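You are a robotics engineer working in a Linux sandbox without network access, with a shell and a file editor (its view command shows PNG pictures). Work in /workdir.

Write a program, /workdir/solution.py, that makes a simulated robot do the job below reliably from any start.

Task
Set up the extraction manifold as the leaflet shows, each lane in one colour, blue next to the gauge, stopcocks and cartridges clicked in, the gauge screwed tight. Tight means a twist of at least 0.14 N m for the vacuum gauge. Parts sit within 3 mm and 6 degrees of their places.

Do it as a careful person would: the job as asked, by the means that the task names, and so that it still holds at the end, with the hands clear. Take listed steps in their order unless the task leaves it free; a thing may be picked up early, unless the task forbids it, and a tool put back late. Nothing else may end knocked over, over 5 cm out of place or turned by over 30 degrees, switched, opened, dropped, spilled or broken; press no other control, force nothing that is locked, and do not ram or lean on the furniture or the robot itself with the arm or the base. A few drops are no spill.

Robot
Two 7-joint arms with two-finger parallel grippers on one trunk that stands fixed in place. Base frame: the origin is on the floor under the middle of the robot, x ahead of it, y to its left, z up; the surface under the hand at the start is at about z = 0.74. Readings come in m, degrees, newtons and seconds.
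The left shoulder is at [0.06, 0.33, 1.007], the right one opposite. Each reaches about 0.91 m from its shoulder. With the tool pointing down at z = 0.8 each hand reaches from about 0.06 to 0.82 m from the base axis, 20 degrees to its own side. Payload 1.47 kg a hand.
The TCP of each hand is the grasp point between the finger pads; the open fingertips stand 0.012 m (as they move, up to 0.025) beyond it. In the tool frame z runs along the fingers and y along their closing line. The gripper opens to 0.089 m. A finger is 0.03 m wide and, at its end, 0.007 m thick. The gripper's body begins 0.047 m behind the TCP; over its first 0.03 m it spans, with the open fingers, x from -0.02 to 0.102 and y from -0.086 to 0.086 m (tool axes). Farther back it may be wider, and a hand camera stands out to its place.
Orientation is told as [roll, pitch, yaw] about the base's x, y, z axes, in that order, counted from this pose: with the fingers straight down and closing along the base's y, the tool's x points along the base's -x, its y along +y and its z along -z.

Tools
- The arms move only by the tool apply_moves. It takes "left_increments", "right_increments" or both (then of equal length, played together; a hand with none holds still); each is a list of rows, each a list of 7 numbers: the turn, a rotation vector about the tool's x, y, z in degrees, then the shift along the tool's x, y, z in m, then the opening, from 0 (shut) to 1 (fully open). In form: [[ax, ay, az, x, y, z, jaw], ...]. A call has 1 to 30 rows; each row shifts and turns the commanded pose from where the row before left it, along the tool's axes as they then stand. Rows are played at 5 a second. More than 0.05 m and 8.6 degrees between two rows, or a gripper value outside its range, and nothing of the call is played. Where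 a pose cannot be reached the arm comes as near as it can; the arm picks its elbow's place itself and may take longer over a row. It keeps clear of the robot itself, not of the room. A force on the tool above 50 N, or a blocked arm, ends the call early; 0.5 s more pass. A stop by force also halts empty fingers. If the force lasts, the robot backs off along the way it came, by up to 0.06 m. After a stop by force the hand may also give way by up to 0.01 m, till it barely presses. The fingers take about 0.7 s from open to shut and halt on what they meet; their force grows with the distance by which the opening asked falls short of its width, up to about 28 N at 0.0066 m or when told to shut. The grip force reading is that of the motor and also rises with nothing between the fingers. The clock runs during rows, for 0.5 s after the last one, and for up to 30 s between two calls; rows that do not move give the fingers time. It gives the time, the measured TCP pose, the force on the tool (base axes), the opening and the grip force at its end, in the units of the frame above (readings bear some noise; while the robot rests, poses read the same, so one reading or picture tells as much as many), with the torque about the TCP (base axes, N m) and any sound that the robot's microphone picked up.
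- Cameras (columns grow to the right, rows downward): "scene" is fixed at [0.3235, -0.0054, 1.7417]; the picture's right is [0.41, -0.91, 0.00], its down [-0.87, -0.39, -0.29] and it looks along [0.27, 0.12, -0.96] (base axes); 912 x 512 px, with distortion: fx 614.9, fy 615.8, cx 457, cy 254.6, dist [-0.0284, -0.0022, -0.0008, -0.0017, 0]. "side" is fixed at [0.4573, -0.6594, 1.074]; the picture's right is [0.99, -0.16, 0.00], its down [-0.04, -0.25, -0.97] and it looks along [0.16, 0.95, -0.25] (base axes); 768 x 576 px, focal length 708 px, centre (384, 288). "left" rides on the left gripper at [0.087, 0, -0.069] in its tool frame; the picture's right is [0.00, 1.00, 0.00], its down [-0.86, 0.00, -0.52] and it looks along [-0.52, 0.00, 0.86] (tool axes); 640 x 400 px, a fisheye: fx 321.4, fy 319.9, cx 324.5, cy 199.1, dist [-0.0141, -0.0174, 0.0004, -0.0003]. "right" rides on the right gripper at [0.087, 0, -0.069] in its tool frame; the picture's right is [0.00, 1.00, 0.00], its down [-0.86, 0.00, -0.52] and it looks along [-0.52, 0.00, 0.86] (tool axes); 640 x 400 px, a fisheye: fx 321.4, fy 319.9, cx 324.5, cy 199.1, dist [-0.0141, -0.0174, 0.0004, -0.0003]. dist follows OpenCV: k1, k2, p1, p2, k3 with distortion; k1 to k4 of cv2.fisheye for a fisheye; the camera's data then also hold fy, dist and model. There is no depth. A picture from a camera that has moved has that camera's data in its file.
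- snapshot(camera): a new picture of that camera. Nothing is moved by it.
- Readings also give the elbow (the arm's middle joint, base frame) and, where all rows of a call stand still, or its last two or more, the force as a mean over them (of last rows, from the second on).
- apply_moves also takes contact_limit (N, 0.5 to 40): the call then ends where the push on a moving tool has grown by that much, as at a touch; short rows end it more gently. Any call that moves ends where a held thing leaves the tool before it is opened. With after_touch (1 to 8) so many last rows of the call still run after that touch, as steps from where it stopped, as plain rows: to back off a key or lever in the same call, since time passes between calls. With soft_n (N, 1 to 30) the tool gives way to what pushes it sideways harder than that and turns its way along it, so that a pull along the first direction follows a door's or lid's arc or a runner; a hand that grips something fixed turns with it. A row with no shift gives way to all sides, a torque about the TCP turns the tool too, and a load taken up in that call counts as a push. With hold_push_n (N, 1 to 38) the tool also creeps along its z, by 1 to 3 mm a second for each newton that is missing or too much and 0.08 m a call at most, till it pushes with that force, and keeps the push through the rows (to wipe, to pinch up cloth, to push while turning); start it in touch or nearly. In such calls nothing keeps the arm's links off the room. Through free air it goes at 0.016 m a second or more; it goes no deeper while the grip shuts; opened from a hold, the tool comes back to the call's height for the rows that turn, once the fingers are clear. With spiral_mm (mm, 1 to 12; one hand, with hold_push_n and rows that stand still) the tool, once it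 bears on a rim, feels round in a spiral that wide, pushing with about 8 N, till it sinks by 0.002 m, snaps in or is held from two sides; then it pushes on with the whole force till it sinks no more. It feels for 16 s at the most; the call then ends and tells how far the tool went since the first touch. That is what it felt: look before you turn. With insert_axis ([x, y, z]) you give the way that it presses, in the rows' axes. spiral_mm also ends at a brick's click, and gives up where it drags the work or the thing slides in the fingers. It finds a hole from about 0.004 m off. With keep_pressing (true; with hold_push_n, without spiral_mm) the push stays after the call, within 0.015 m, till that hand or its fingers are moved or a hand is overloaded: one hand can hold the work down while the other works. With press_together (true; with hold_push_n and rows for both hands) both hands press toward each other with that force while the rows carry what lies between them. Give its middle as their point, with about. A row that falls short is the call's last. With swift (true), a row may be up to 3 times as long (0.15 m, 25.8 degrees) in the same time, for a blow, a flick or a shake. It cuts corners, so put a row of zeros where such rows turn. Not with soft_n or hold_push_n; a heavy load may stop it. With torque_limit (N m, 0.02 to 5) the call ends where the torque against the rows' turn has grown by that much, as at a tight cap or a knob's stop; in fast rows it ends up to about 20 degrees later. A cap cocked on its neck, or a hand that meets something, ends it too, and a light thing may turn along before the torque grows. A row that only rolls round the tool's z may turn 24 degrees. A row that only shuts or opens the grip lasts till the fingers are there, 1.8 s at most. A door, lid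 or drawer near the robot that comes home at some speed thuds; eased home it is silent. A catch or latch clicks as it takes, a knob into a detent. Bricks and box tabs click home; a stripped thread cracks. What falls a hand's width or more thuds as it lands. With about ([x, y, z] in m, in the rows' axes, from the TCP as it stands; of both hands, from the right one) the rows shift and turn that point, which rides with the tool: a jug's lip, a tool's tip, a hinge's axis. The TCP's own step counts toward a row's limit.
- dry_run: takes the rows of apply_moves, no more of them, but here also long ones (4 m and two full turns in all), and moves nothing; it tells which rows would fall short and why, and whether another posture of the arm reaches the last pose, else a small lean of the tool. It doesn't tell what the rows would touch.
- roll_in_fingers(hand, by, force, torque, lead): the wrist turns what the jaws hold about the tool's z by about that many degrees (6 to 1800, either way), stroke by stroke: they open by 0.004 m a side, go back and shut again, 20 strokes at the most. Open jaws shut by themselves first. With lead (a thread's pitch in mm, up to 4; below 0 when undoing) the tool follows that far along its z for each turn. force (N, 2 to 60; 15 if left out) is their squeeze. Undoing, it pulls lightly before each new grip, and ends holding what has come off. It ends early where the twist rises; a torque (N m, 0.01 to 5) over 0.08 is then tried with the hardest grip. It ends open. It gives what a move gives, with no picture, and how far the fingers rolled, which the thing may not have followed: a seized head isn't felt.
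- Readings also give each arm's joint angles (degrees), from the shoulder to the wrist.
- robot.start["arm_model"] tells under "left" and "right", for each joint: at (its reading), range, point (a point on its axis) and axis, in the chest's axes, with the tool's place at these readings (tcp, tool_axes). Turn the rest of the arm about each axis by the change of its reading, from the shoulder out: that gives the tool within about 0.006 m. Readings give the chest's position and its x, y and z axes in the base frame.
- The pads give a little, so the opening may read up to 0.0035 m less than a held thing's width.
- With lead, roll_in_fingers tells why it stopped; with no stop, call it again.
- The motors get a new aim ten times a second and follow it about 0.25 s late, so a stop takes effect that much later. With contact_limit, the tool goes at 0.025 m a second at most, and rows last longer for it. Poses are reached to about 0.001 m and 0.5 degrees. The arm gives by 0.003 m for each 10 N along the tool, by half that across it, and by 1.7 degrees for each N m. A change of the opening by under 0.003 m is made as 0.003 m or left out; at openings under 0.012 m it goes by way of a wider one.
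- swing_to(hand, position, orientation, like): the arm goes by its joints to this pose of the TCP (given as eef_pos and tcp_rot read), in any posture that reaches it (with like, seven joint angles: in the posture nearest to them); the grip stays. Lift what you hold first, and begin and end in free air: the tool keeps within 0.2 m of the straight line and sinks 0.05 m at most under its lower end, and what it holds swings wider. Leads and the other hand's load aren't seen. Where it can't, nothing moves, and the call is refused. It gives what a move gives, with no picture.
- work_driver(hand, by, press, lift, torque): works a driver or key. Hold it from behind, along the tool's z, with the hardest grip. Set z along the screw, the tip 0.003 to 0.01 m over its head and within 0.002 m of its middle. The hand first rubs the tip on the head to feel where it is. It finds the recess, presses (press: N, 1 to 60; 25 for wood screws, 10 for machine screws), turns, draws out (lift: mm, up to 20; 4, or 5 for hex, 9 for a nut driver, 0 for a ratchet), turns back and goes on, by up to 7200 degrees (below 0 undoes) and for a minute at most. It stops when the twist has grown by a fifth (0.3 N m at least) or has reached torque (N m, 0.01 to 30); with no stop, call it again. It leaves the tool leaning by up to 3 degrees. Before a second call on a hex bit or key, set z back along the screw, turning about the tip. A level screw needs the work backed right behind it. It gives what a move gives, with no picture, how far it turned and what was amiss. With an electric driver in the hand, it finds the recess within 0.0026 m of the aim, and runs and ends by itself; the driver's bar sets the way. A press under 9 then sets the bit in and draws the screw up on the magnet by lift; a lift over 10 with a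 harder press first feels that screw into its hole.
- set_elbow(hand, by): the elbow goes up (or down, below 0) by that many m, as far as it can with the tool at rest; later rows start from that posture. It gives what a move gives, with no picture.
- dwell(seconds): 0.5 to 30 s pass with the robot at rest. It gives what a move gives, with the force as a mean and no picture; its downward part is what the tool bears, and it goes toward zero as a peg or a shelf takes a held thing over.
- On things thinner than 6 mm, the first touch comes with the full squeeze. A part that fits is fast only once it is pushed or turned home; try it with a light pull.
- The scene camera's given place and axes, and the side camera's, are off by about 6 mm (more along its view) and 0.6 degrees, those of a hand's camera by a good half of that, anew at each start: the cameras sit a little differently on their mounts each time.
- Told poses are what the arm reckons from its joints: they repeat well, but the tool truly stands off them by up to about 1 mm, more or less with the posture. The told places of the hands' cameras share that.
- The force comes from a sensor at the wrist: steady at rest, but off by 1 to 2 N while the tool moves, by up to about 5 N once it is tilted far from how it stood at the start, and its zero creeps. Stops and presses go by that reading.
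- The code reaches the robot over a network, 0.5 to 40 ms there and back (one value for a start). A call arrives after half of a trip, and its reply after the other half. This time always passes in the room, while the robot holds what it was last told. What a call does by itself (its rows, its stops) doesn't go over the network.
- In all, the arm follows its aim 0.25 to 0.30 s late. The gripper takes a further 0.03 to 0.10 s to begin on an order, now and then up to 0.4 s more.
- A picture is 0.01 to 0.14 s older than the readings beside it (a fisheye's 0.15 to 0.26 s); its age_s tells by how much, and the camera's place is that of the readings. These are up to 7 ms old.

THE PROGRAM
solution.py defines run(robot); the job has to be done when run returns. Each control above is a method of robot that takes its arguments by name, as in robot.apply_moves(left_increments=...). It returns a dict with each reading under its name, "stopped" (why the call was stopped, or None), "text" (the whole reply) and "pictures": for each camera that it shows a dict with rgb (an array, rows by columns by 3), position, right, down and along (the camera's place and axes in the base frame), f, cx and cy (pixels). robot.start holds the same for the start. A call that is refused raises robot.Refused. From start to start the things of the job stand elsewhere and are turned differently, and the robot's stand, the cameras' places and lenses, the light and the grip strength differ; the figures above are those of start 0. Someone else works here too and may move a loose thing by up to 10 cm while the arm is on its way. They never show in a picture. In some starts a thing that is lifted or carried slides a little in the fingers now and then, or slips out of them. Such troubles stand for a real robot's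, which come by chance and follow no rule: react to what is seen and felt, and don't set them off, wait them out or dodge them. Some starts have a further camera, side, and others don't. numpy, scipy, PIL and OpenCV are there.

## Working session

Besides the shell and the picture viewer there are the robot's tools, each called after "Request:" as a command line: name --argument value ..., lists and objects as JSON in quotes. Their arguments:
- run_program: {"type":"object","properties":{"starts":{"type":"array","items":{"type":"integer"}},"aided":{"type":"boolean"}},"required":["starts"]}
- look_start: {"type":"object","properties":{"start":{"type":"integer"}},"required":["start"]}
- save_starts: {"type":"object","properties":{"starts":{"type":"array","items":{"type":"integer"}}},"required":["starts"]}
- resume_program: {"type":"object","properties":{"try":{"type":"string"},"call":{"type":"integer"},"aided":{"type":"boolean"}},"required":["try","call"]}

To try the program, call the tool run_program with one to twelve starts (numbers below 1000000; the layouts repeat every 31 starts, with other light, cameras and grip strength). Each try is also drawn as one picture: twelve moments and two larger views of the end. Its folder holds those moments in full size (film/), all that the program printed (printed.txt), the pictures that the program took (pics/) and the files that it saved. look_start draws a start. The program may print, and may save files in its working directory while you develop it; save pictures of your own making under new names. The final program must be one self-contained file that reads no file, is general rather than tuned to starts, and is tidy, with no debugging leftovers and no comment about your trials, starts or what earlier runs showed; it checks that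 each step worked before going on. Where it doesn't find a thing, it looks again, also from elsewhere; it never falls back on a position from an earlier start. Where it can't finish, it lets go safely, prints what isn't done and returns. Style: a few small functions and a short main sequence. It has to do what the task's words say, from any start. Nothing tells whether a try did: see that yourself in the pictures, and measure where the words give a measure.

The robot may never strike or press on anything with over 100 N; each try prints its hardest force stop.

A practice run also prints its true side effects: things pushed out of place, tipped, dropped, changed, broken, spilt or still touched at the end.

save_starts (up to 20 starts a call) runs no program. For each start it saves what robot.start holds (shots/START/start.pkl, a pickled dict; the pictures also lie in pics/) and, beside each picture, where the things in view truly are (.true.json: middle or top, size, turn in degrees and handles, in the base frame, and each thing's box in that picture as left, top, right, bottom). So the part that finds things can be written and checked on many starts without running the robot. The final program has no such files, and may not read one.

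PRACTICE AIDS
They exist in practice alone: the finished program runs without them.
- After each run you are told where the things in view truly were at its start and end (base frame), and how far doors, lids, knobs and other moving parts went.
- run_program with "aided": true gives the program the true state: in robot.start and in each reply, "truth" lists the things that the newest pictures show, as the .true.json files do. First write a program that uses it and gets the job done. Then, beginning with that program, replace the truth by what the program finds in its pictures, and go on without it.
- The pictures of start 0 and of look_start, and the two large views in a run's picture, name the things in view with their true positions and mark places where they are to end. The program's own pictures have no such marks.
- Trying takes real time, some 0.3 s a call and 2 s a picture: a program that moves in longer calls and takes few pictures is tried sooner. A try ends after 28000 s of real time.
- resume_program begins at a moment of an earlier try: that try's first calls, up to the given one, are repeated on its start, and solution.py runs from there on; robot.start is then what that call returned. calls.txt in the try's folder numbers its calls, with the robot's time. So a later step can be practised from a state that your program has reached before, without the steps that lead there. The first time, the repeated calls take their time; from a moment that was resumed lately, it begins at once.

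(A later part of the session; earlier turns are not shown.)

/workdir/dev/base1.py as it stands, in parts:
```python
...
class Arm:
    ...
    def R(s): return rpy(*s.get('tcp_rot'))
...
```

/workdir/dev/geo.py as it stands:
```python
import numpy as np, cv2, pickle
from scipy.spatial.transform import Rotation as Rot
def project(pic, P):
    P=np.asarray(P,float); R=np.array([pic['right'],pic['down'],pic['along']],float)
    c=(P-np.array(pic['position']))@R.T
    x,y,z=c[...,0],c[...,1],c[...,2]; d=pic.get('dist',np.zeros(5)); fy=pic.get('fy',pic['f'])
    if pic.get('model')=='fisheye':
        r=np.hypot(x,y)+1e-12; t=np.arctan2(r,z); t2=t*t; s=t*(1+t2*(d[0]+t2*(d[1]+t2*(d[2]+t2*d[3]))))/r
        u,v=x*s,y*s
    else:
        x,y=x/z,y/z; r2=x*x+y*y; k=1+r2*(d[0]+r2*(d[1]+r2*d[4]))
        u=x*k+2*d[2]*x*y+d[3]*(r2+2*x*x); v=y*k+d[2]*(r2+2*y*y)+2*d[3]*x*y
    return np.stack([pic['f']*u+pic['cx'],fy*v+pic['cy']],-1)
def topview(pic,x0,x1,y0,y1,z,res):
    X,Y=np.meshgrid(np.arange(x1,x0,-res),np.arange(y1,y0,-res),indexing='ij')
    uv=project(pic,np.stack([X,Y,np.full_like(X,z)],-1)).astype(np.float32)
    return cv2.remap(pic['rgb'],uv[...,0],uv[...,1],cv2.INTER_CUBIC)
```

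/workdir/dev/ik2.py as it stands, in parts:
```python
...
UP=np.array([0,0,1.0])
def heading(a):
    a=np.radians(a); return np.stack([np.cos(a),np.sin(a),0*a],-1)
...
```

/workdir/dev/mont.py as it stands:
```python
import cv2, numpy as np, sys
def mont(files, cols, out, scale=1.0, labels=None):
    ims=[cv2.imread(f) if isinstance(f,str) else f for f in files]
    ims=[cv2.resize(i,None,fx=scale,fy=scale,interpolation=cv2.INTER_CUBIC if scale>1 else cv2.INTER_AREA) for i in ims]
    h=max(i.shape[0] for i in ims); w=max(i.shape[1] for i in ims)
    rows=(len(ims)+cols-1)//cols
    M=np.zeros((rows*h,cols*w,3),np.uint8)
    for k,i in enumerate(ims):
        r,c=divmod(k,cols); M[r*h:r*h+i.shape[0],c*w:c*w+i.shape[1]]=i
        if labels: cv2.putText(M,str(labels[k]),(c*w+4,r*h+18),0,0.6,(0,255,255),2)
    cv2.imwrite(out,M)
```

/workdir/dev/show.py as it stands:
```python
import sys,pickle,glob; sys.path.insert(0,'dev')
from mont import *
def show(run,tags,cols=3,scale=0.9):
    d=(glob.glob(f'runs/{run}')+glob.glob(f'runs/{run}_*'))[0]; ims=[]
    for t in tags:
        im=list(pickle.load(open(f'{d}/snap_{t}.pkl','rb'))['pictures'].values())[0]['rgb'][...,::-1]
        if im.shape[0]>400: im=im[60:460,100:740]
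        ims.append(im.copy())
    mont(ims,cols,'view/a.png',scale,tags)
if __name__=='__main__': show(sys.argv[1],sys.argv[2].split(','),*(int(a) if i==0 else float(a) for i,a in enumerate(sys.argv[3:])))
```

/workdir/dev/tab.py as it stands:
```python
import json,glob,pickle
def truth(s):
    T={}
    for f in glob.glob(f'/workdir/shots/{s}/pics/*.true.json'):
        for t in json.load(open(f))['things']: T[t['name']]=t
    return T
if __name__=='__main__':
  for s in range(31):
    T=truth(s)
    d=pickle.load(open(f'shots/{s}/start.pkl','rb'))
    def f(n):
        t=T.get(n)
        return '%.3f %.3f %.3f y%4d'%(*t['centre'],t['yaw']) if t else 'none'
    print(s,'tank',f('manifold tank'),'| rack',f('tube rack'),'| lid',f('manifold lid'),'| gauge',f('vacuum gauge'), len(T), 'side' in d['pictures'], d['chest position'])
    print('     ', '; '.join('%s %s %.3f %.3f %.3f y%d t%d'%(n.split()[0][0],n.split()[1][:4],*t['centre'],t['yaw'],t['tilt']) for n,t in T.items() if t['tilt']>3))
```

```bash
cd /workdir; grep -v '^None' runs/010_start28/printed.txt | cut -c1-330; python3 dev/show.py 010 lenheld,gs_c,gs_d,g_pre,g_hover,g_out,y_held,y_hover,y_out 3 1.0
```

```text
lid [0.4541, -0.0636, 0.8861] [0.2, 0.0, 178.8] F [0.4, -0.3, -1.7] T [0.04, 0.05, 0.0] w 0.0221 t 22.7 ['stopped in row 5 (left hand): the force on the tool changed by as much']
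TRUE manifold lid ([0.455, -0.064, 0.848], -1.0, 0)
TRUE manifold tank ([0.478, -0.064, 0.795], -1.0, 0)
table [0.7103, -0.108, 0.7637] [0.0, 0.0, -92.2] F [0.1, -0.2, 0.8] T [0.01, 0.03, 0.0] w 0.0439 t 38.0 ['stopped in row 3 (right hand): the force on the tool changed by as muc']
len [0.7102, -0.1076, 0.7647] [0.0, 0.0, -92.2] F [-0.1, -0.5, 2.3] T [0.07, 0.04, 0.0] w 0.0307 t 39.3 []
TRUE yellow stopcock ([0.4, -0.276, 0.745], 88.0, 90)
ys0 r clock 51.9 [-0.8  0.3 -0.1] [-0.4  0.4  0.2] dq [-9. -0.  9.  0. -0. -0.  0.] 
ys1 r clock 54.6 [ 26.1 -38.9 -14.4] [ 26.3 -38.9 -13.9] dq [ 64. -18. -63.  -5.  35.  -5. -93.] 
ys2 r clock 59.2 [-0.6  0.  -0.1] [-0.6 -0.2 -0.1] dq [-2. -0.  2.  0. -0. -0.  0.] 
ys3 r clock 65.9 [-0.3 -0.   0. ] [-0.2  0.2  0. ] dq [ 1. -0. -1.  0. -0. -0.  0.] 
gc0 r clock 71.3 [-0.2  0.2 -0.2] [-0.4  0.2  0.1] dq [-0.  0.  0. -0. -0.  0. -0.] 
sgrip [0.6814, -0.1822, 0.793] [0.0, 0.2, -179.9] F [0.1, -0.3, 0.1] T [0.04, 0.02, 0.0] w 0.0127 t 79.3 ['stops so far: 1, the hardest at 55 N']
stouch [0.4908, -0.0642, 0.8948] [0.0, -0.1, -130.1] F [-0.3, -0.1, 0.5] T [-0.01, 0.07, 0.0] w 0.0127 t 85.4 ['stops so far: 1, the hardest at 55 N', 'stopped in row 5 (right hand): the force on the tool changed by as muc']
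TRUE green stopcock ([0.488, -0.067, 0.872], -49.0, 1)
spiral [0.4906, -0.0636, 0.8896] [-0.2, 0.4, -129.1] F [-2.6, -1.2, 7.7] T [-0.04, 0.12, 0.0] w 0.0127 t 102.6 ['the right tool went since the first touch: [-0.0001, 0.0007, -0.005]', 'stops so far: 1, the hardest at 55 N']
TRUE green stopcock ([0.488, -0.066, 0.868], -49.0, 1)
TRUE green stopcock ([0.488, -0.067, 0.868], -49.0, 0)
regrip [0.4901, -0.0632, 0.8899] [-0.2, -0.1, -130.1] F [0.3, -0.4, 0.0] T [0.07, 0.05, 0.0] w 0.0127 t 110.0 ['stops so far: 1, the hardest at 55 N']
turned [0.4905, -0.0636, 0.89] [-0.2, 0.0, -110.0] F [0.3, 0.1, -0.6] T [-0.03, 0.04, 0.0] w 0.0127 t 111.8 ['stops so far: 1, the hardest at 55 N']
TRUE green stopcock ([0.489, -0.068, 0.868], -28.0, 0)
step [0.4908, -0.0635, 0.8901] [-0.2, 0.0, -110.0] F [0.4, 0.0, 0.1] T [0.0, 0.04, 0.0] w 0.0127 t 112.9 ['stops so far: 1, the hardest at 55 N', 'stopped in row 2 (right hand): the force on the tool changed by as muc']
step [0.491, -0.0633, 0.8901] [-0.2, 0.0, -110.0] F [0.3, -0.1, 0.2] T [0.02, 0.02, 0.0] w 0.0127 t 113.9 ['stops so far: 1, the hardest at 55 N', 'stopped in row 2 (right hand): the force on the tool changed by as muc']
step [0.4912, -0.0631, 0.89] [-0.2, 0.0, -110.0] F [-0.1, -0.3, 0.9] T [0.02, -0.01, 0.0] w 0.0127 t 115.0 ['stops so far: 1, the hardest at 55 N', 'stopped in row 2 (right hand): the force on the tool changed by as muc']
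step [0.4912, -0.0631, 0.8901] [-0.2, 0.0, -110.0] F [0.2, -0.2, 0.4] T [0.02, 0.03, 0.0] w 0.0127 t 116.0 ['stops so far: 1, the hardest at 55 N', 'stopped in row 2 (right hand): the force on the tool changed by as muc']
step [0.4912, -0.063, 0.8901] [-0.2, 0.0, -110.0] F [-0.2, -0.4, 0.5] T [0.04, -0.02, 0.0] w 0.0127 t 117.0 ['stops so far: 1, the hardest at 55 N', 'stopped in row 2 (right hand): the force on the tool changed by as muc']
p22 [0.4916, -0.0617, 0.8859] [-0.1, 0.2, -109.9] F [-9.0, -4.3, 20.9] T [-0.04, 0.24, 0.0] w 0.0127 t 119.2 ['heard: snap', 'stops so far: 1, the hardest at 55 N']
TRUE green stopcock ([0.489, -0.067, 0.867], -29.0, 2)
turned2 [0.4914, -0.0614, 0.8842] [-0.3, 0.1, -101.6] F [-1.2, -1.5, 0.7] T [0.02, 0.13, 0.07] w 0.0127 t 120.5 ['stops so far: 1, the hardest at 55 N', 'stopped in row 4 (right hand): the torque grew by the amount asked; th']
TRUE green stopcock ([0.489, -0.067, 0.867], -29.0, 1)
TRUE green stopcock ([0.488, -0.068, 0.867], -29.0, 0)
TRUE manifold lid ([0.455, -0.064, 0.848], -1.0, 0)
table [0.5407, -0.2974, 0.7744] [-0.1, 0.0, 154.0] F [-0.2, -0.1, 0.0] T [0.01, -0.03, 0.0] w 0.0296 t 129.8 ['stops so far: 1, the hardest at 55 N', 'stopped in row 2 (right hand): the force on the tool changed by as muc']
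grip [0.5409, -0.2974, 0.7746] [-0.1, 0.0, 154.0] F [-0.1, -0.2, 0.2] T [0.02, -0.05, -0.01] w 0.0127 t 131.3 ['stops so far: 1, the hardest at 55 N']
TRUE green cartridge ([0.534, -0.294, 0.969], 165.0, 88)
refused None it found no way there; nothing moved
hover [0.4909, -0.082, 0.9342] [-0.1, 0.0, 154.0] F [0.1, -0.2, -0.3] T [0.03, 0.02, -0.01] w 0.0127 t 135.6 ['stops so far: 1, the hardest at 55 N']
[26.4, 7.0, 3.6, 114.1, -0.4, 58.8, 56.2]
TRUE green cartridge ([0.485, -0.079, 0.908], 166.0, 88)
touch [0.491, -0.0822, 0.9099] [-0.1, -0.1, 154.0] F [0.1, -0.7, 0.8] T [0.1, 0.05, 0.0] w 0.0125 t 137.8 ['stops so far: 1, the hardest at 55 N', 'stopped in row 7 (right hand): the force on the tool changed by as muc']
TRUE green cartridge ([0.485, -0.079, 0.883], -95.0, 90)
spiral [0.4956, -0.0843, 0.9115] [-1.3, -1.9, 154.0] F [0.0, -0.6, 1.6] T [0.02, 0.12, 0.02] w 0.0047 t 144.4 ['the right tool went since the first touch: [0.0032, -0.0025, 0.0021]', 'stops so far: 1, the hardest at 55 N', 'stopped in row 8 (right hand): it sank and bears again, or is held fro']
TRUE green cartridge ([0.488, -0.08, 0.881], 51.0, 95)
TRUE green cartridge ([0.421, -0.191, 0.748], 82.0, 89)
table [0.4154, -0.3038, 0.7649] [-0.1, 0.1, 178.0] F [-0.7, -0.2, 0.8] T [0.03, -0.02, -0.02] w 0.0299 t 156.9 ['stops so far: 1, the hardest at 55 N', 'stopped in row 3 (right hand): the force on the tool changed by as muc']
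grip [0.4155, -0.3039, 0.7652] [-0.1, 0.0, 178.0] F [-0.1, -0.8, 1.2] T [0.02, 0.02, 0.01] w 0.0127 t 158.5 ['stops so far: 1, the hardest at 55 N']
TRUE yellow stopcock ([0.405, -0.303, 0.97], -92.0, 88)
refused None it found no way there; nothing moved
hover [0.4198, -0.0826, 0.8907] [-0.3, 0.0, 178.0] F [0.4, -0.4, -0.2] T [0.06, 0.06, -0.01] w 0.0127 t 163.2 ['stops so far: 1, the hardest at 55 N']
[-101.3, 1.0, 135.8, 131.2, -0.6, 49.3, 36.9]
TRUE yellow stopcock ([0.409, -0.081, 0.876], -92.0, 88)
touch [0.4202, -0.0823, 0.8832] [-0.3, 0.0, 178.0] F [-0.3, -0.2, 0.7] T [0.02, 0.03, 0.0] w 0.0127 t 164.6 ['stops so far: 1, the hardest at 55 N', 'stopped in row 4 (right hand): the force on the tool changed by as muc']
TRUE yellow stopcock ([0.41, -0.081, 0.868], -92.0, 88)
spiral [0.4198, -0.0852, 0.8752] [-0.1, -0.2, 178.0] F [0.4, 0.1, 0.1] T [-0.01, 0.04, 0.0] w 0.0127 t 169.6 ['the right tool went since the first touch: [-0.0006, -0.0031, -0.0077]', 'stops so far: 1, the hardest at 55 N', 'stopped in row 8 (right hand): it sank and bears again, or is held fro']
TRUE yellow stopcock ([0.409, -0.084, 0.86], -92.0, 88)
TRUE yellow stopcock ([0.403, -0.117, 0.745], 81.0, 90)
```

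View /workdir/view/a.png

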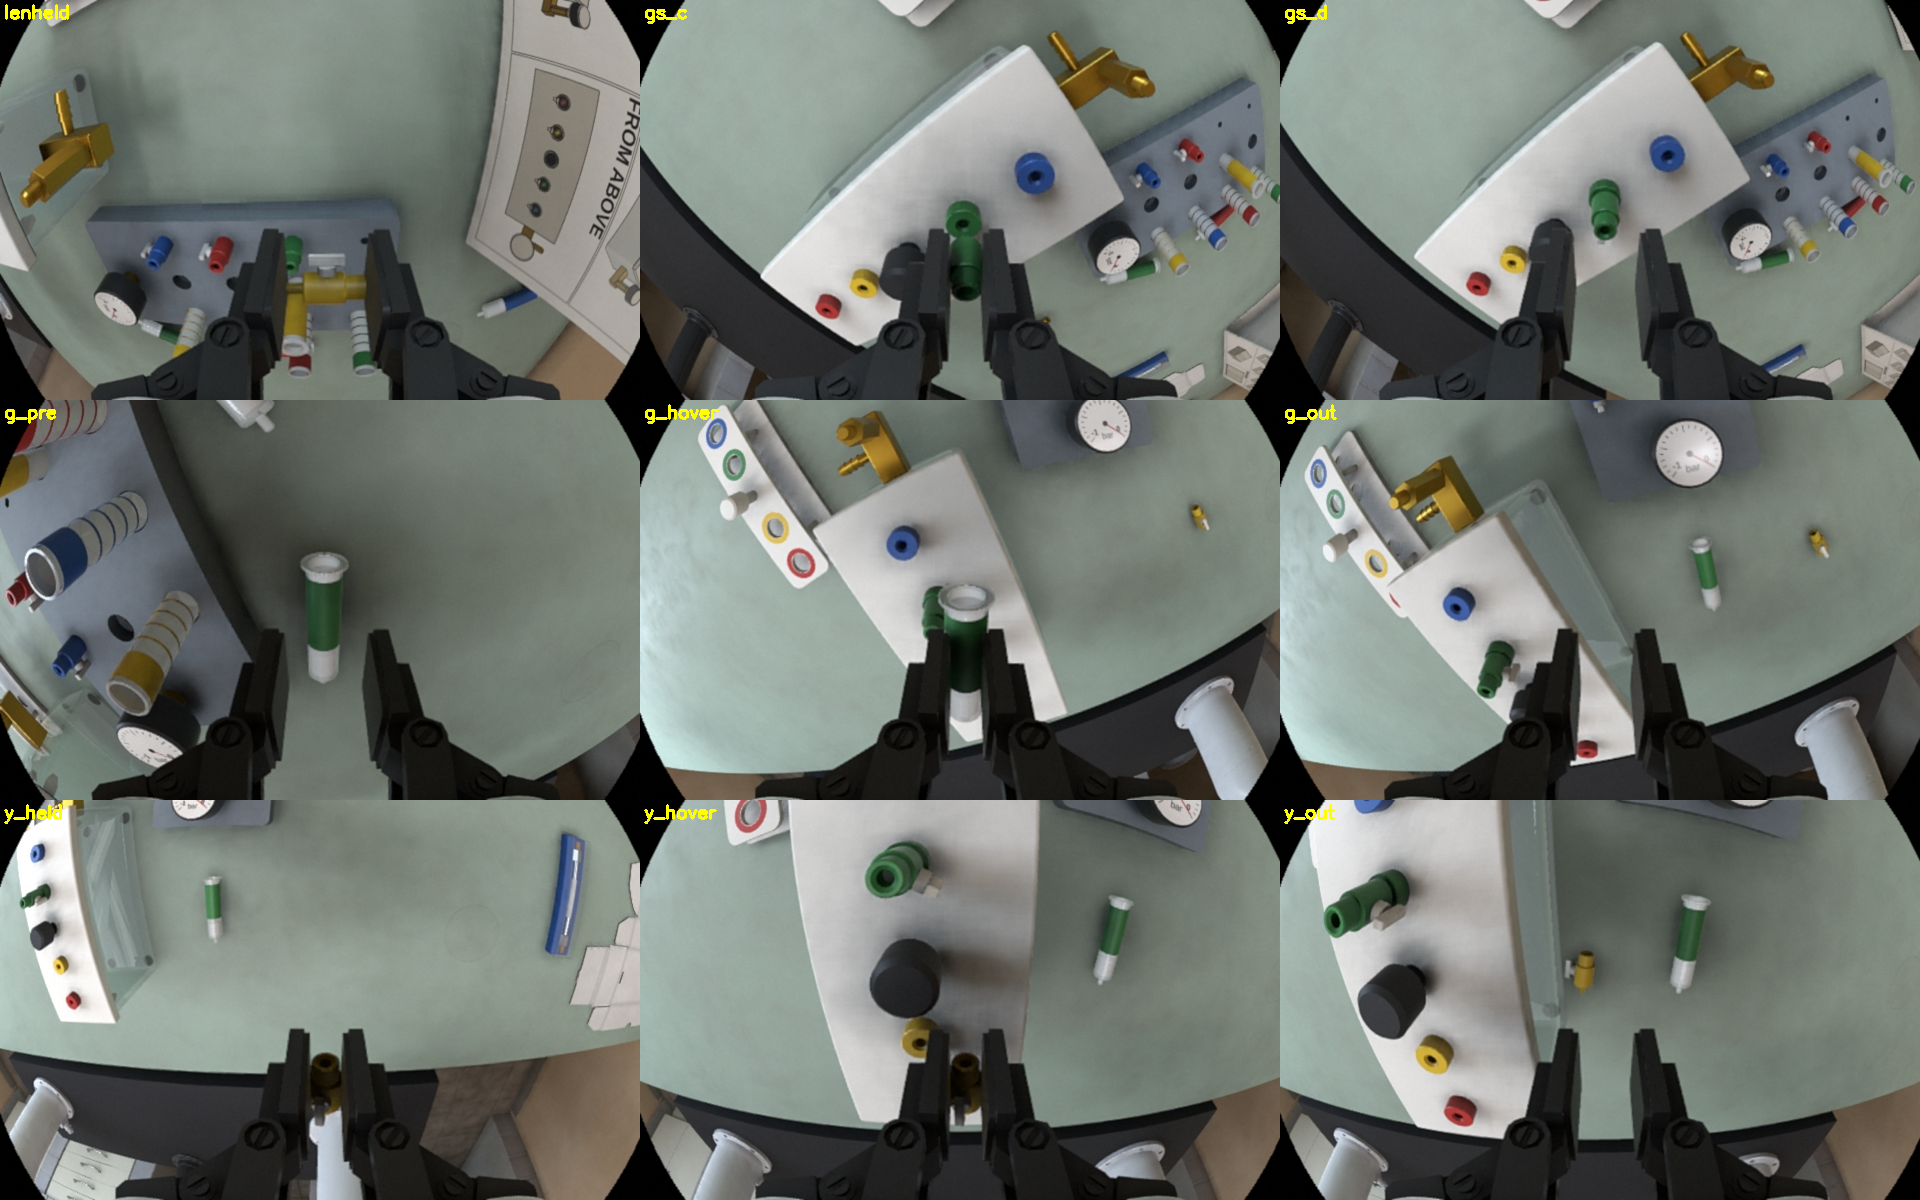

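```bash
cd /workdir && cat > dev/meas.py <<'EOF'
import pickle,sys,cv2,numpy as np,glob
sys.path.insert(0,'dev')
from mont import mont
from geo import project
from ik2 import heading,UP
def load(run,t):
    d=pickle.load(open(glob.glob(f'runs/{run}*/snap_{t}.pkl')[0],'rb')); return list(d['pictures'].values())[0],d
def ortho(pic,o,u,v,ur,vr,res,grid=0.005,gain=1.3):
    a=np.arange(*ur,res); b=np.arange(vr[1],vr[0],-res)
    P=np.array(o)+a[None,:,None]*u+b[:,None,None]*v; uv=project(pic,P).astype(np.float32)
    im=np.clip(cv2.remap(pic['rgb'],uv[...,0],uv[...,1],cv2.INTER_CUBIC)[...,::-1]*gain,0,255).astype(np.uint8)
    for g in np.arange(np.ceil(ur[0]/grid),ur[1]/grid):
        for h in np.arange(np.ceil(vr[0]/grid),vr[1]/grid):
            cv2.circle(im,(int((g*grid-ur[0])/res),int((vr[1]-h*grid)/res)),2 if g==0 or h==0 else 1,(255,0,255),-1)
    return im
if __name__=='__main__':
    ims=[]
    for t in ('ys0','ys2','ys3'):
        pic,d=load('010',t); ims.append(ortho(pic,[0.4,-0.2795,0.7465],heading(-2),heading(88),(-0.03,0.03),(-0.018,0.022),0.0001))
    pic,d=load('010','lenheld'); R=d['R']; c=d['p']+R@[0.0095,0,0.018]; n=c-pic['position']; n/=np.linalg.norm(n)
    ims.append(ortho(pic,c,R[:,1],np.cross(R[:,1],n),(-0.03,0.03),(-0.018,0.022),0.0001))
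    pic,d=load('010','gc0'); ims.append(ortho(pic,[0.535,-0.295,0.748],heading(-26),heading(64),(-0.045,0.045),(-0.03,0.03),0.00015))
    pic,d=load('010','y_out'); c=np.array([0.4905,-0.0645,0.856]); n=c-pic['position']; n[2]=0; n/=np.linalg.norm(n)
    ims.append(ortho(pic,c,np.cross(n,UP),UP,(-0.03,0.03),(-0.01,0.03),0.0001))
    mont(ims,3,'view/a.png',1.0)
EOF
python3 dev/meas.py
```

```text
(no output)
```

View /workdir/view/a.png

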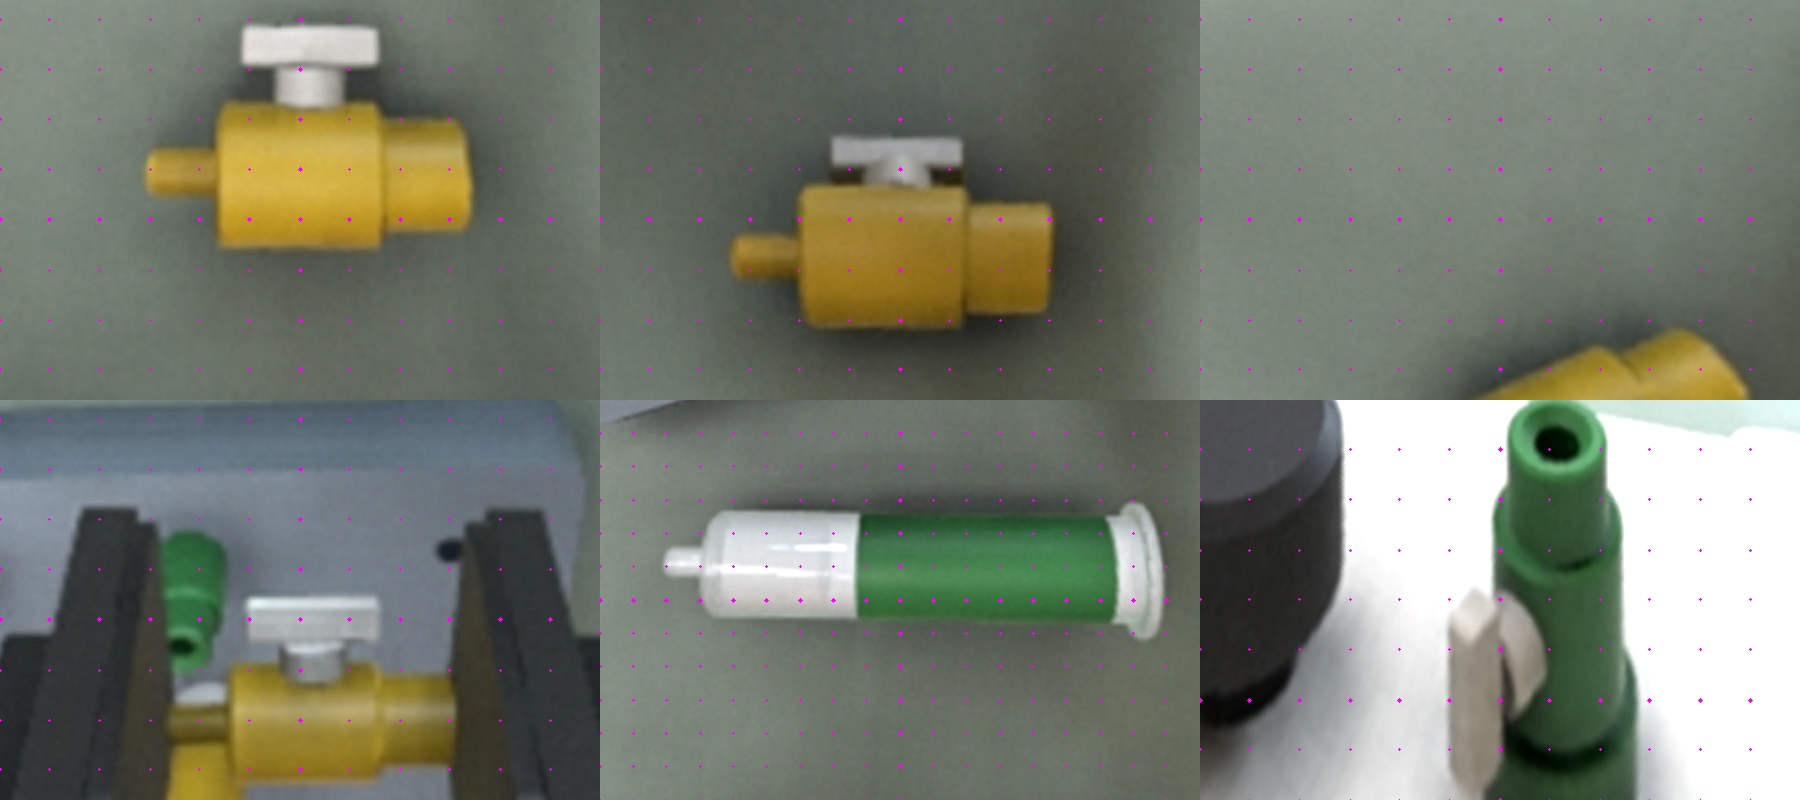

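```bash
cd /workdir && cat > dev/meas2.py <<'EOF'
from meas import *
ims=[]
for s in (1,5,13,27):
  for t in ('tank0',):
    pic,d=load('008_start%d/'%s,t) if False else (None,None)
    d=pickle.load(open(f'runs/008_start{s}/snap_{t}.pkl','rb')); pic=d['pictures']['left']
    T={x['name']:x for x in d['truth']}['manifold tank']; u=heading(T['yaw']); v=heading(T['yaw']+90); c=np.array([*T['centre'][:2],0])-0.0245*u
    for z in (0.742,0.835):
        ims.append(ortho(pic,c+UP*z,u,v,(-0.13,0.17),(-0.07,0.07),0.00045,0.01,1.0))
mont(ims,2,'view/a.png',1.0)
print({x['name']:x for x in d['truth']}['manifold tank'])
print([x for x in d['truth'] if x['name'] in ('manifold lid','tube rack','vacuum gauge','red collection tube')])
EOF
python3 dev/meas2.py
```

```text
{'name': 'manifold tank', 'centre': [0.72, 0.185, 0.795], 'size': [0.246, 0.084, 0.111], 'yaw': -92.0, 'tilt': 0, 'foot_top_z': [0.74, 0.851]}
[{'name': 'tube rack', 'centre': [0.453, 0.083, 0.778], 'size': [0.183, 0.067, 0.076], 'yaw': 23.0, 'tilt': 0, 'foot_top_z': [0.74, 0.816]}, {'name': 'manifold lid', 'centre': [0.581, 0.356, 0.768], 'size': [0.204, 0.088, 0.056], 'yaw': 75.0, 'tilt': 0, 'foot_top_z': [0.74, 0.796]}, {'name': 'red collection tube', 'centre': [0.735, -0.127, 0.78], 'size': [0.016, 0.016, 0.068], 'yaw': 96.0, 'tilt': 0, 'foot_top_z': [0.746, 0.814]}, {'name': 'vacuum gauge', 'centre': [0.589, -0.103, 0.78], 'size': [0.042, 0.042, 0.036], 'yaw': -84.0, 'tilt': 0, 'foot_top_z': [0.762, 0.798]}]
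```

View /workdir/view/a.png

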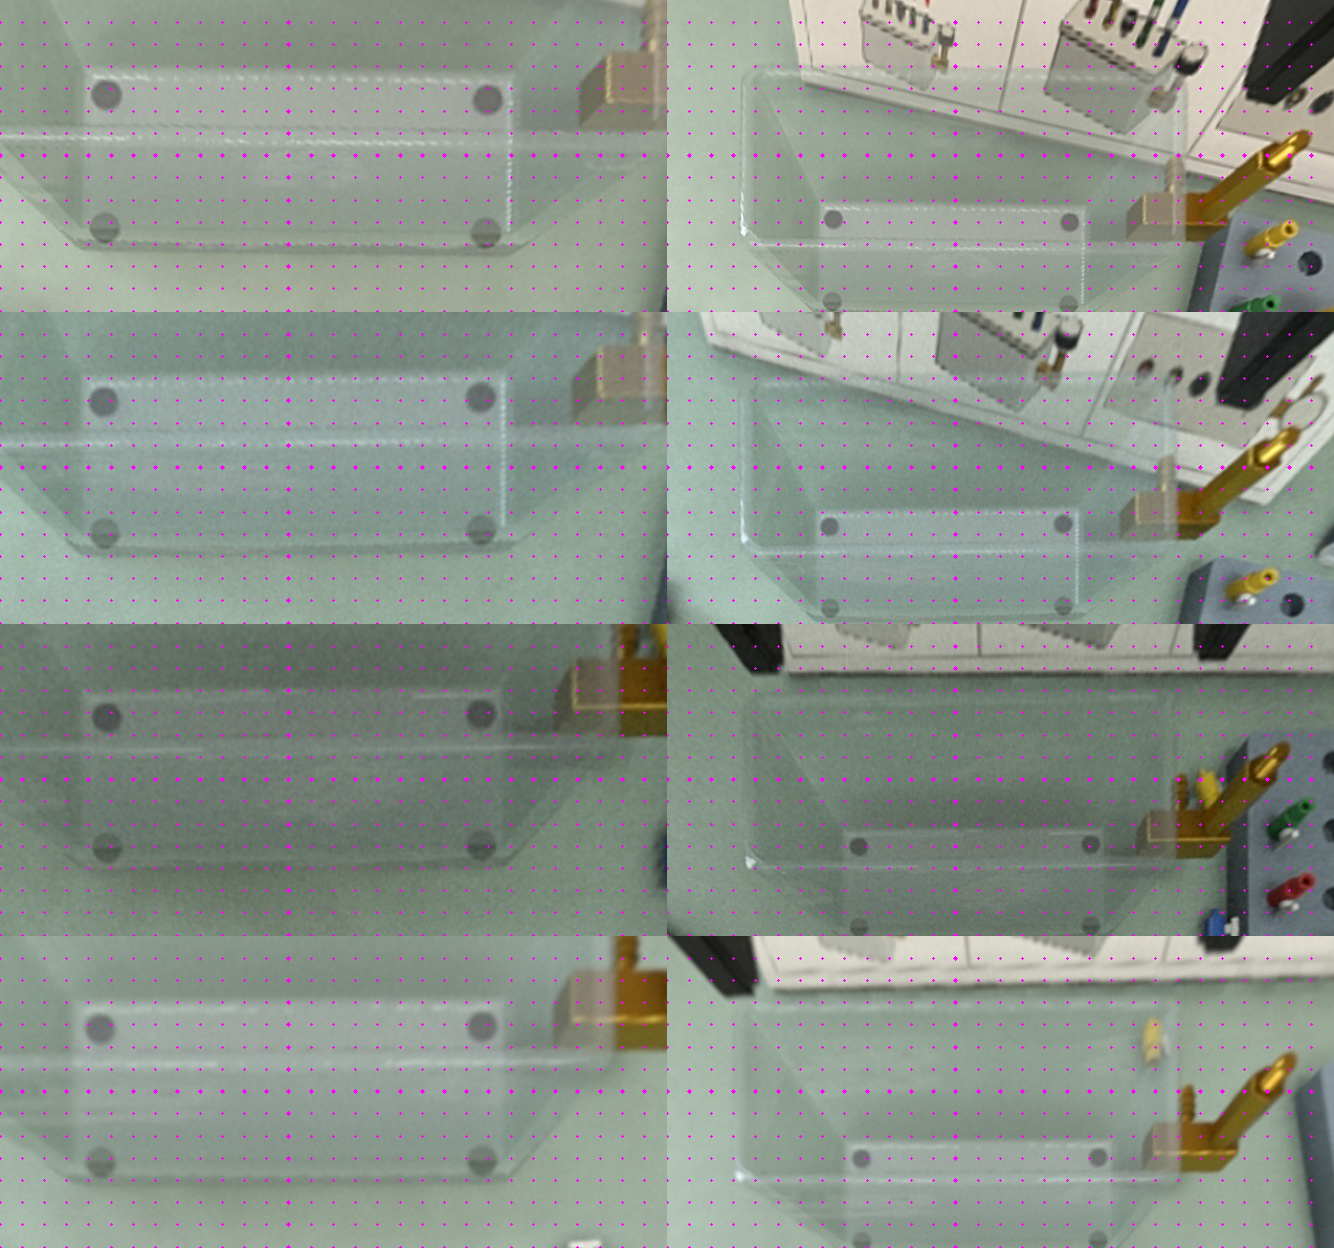

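```bash
cd /workdir && cat > dev/colstat.py <<'EOF'
from meas import *
from tab import truth
S={}
def add(k,pic,P,best=False):
    uv=project(pic,P); h,w=pic['rgb'].shape[:2]
    if not(3<uv[0]<w-4 and 3<uv[1]<h-4): return
    x,y=np.round(uv).astype(int); r=7 if best else 2; px=pic['rgb'][max(0,y-r):y+r+1,max(0,x-r):x+r+1].reshape(-1,3).astype(float)
    if best:
        s=(px.max(1)-px.min(1))/(px.max(1)+20); px=px[np.argsort(-s)[:15]]
    m=np.median(px,0)
    if m.max()<45: return
    hsv=cv2.cvtColor((m/255).astype(np.float32)[None,None],cv2.COLOR_RGB2HSV)[0,0]
    S.setdefault(k,[]).append([(hsv[0]+60)%360-60,(m.max()-m.min())/(m.max()+20),m.max()])
def do(pic,T):
    for n,t in T.items():
        c=np.array(t['centre']); u=heading(t['yaw']); v=heading(t['yaw']+90)
        if n=='vacuum gauge':
            add('tray',pic,c+0.07*v-0.02*u-UP*0.018); add('tray',pic,c+0.04*u-UP*0.018); add('table',pic,c-0.09*v-UP*0.04); add('table',pic,c+0.2*v+0.2*u-UP*0.04)
        if n=='manifold lid': add('white',pic,c+0.055*u+0.025*v+UP*0.002)
        if n=='manifold tank': add('brass',pic,c+0.105*u-UP*0.005,True)
        if 'cartridge' in n and t['tilt']>60: add(n,pic,c,True)
        if 'stopcock' in n: add(n,pic,c,True)
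        if 'collection' in n: add(n,pic,c+UP*0.022,True)
for s in range(31):
    d=pickle.load(open(f'shots/{s}/start.pkl','rb'))
    for c in ('scene','right'): do(d['pictures'][c],truth(s))
for f in glob.glob('runs/008*/snap_tray*.pkl'):
    d=pickle.load(open(f,'rb')); do(d['pictures']['right'],{t['name']:t for t in d['truth']})
for k in sorted(S):
    a=np.array(S[k]); print('%-24s'%k,len(a),'H',np.percentile(a[:,0],[3,15,50,85,97]).round(0),'S',np.percentile(a[:,1],[3,15,50,85,97]).round(2),'V',np.percentile(a[:,2],[3,50,97]).round(0))
EOF
python3 dev/colstat.py
```

```text
blue cartridge           58 H [214. 218. 219. 220. 220.] S [0.38 0.52 0.56 0.59 0.61] V [ 80. 138. 165.]
blue collection tube     86 H [ 39. 180. 217. 219. 222.] S [0.05 0.12 0.32 0.56 0.59] V [ 61. 101. 143.]
blue stopcock            83 H [216. 218. 220. 221. 222.] S [0.38 0.47 0.54 0.58 0.61] V [ 69. 109. 160.]
brass                    79 H [37. 38. 41. 44. 49.] S [0.28 0.62 0.71 0.75 0.79] V [ 65. 109. 153.]
green cartridge          39 H [112. 115. 121. 126. 129.] S [0.36 0.39 0.41 0.44 0.46] V [ 77. 112. 143.]
green collection tube    86 H [ 59. 104. 124. 130. 165.] S [0.12 0.17 0.33 0.41 0.44] V [ 63.  83. 134.]
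green stopcock           83 H [107. 115. 125. 131. 134.] S [0.23 0.36 0.4  0.42 0.44] V [ 52.  84. 121.]
red cartridge            27 H [3. 3. 4. 5. 6.] S [0.6  0.62 0.65 0.68 0.69] V [108. 139. 183.]
red collection tube      86 H [-3.  2.  5. 14. 73.] S [0.07 0.23 0.45 0.61 0.64] V [ 78. 107. 139.]
red stopcock             86 H [-0.  1.  3.  5.  7.] S [0.35 0.54 0.6  0.66 0.7 ] V [ 60. 116. 174.]
table                    165 H [ 63.  78. 102. 125. 152.] S [0.07 0.08 0.1  0.13 0.15] V [121. 153. 188.]
tray                     157 H [ 29. 102. 198. 210. 214.] S [0.02 0.04 0.09 0.13 0.17] V [ 78. 124. 162.]
white                    69 H [  0.  28.  50. 144. 200.] S [0.   0.01 0.04 0.08 0.14] V [179. 226. 255.]
yellow cartridge         32 H [44. 46. 47. 48. 49.] S [0.59 0.67 0.71 0.73 0.74] V [140. 189. 246.]
yellow collection tube   79 H [ 34.  41.  45.  48. 199.] S [0.07 0.21 0.55 0.67 0.7 ] V [ 87. 134. 182.]
yellow stopcock          81 H [40. 43. 46. 48. 50.] S [0.38 0.56 0.66 0.72 0.76] V [103. 157. 210.]
```

```bash
cd /workdir && cat > dev/meas3.py <<'EOF'
from meas import *
ims=[]
def side(run,t,c,ur,vr,res=0.00015):
    pic,d=load(run,t); c=np.array(c(d) if callable(c) else c); n=c-pic['position']; n[2]=0; n/=np.linalg.norm(n)
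    ims.append(ortho(pic,c,np.cross(n,UP),UP,ur,vr,res))
side('010','g_pre',[0.585,-0.252,0.78],(-0.03,0.03),(-0.03,0.05))
side('009_start12','s2_a',[0.693,-0.223,0.78],(-0.03,0.03),(-0.03,0.05))
side('009_start12','s2_c',[0.444,0.226,0.85],(-0.03,0.03),(-0.04,0.04))
pic,d=load('009_start12','s2_f'); ims.append(ortho(pic,[0.444,0.226,0.876],heading(0),heading(90),(-0.03,0.03),(-0.04,0.04),0.00015))
pic,d=load('010','gs_c'); ims.append(ortho(pic,[0.455+0.074,-0.065,0.857],heading(0),heading(90),(-0.03,0.03),(-0.04,0.04),0.00015))
for t in ('gs_c','g_out','lenheld'):
    pic,d=load('010',t); ims.append(ortho(pic,[0.4535,-0.0636,0.80],heading(-1),UP if t!='xx' else 0,(0.09,0.16),(-0.04,0.06),0.00018))
pic,d=load('010','g_out'); ims.append(ortho(pic,[0.4535,-0.0636,0.79],heading(-1),heading(89),(0.09,0.16),(-0.04,0.06),0.00018))
pic,d=load('008_start5','rack1'); ims.append(ortho(pic,[0.504,0.232,0.78],heading(131),heading(221),(0.0,0.1),(-0.05,0.05),0.00025))
mont(ims,5,'view/a.png',1.0)
EOF
python3 dev/meas3.py
```

```text
(no output)
```

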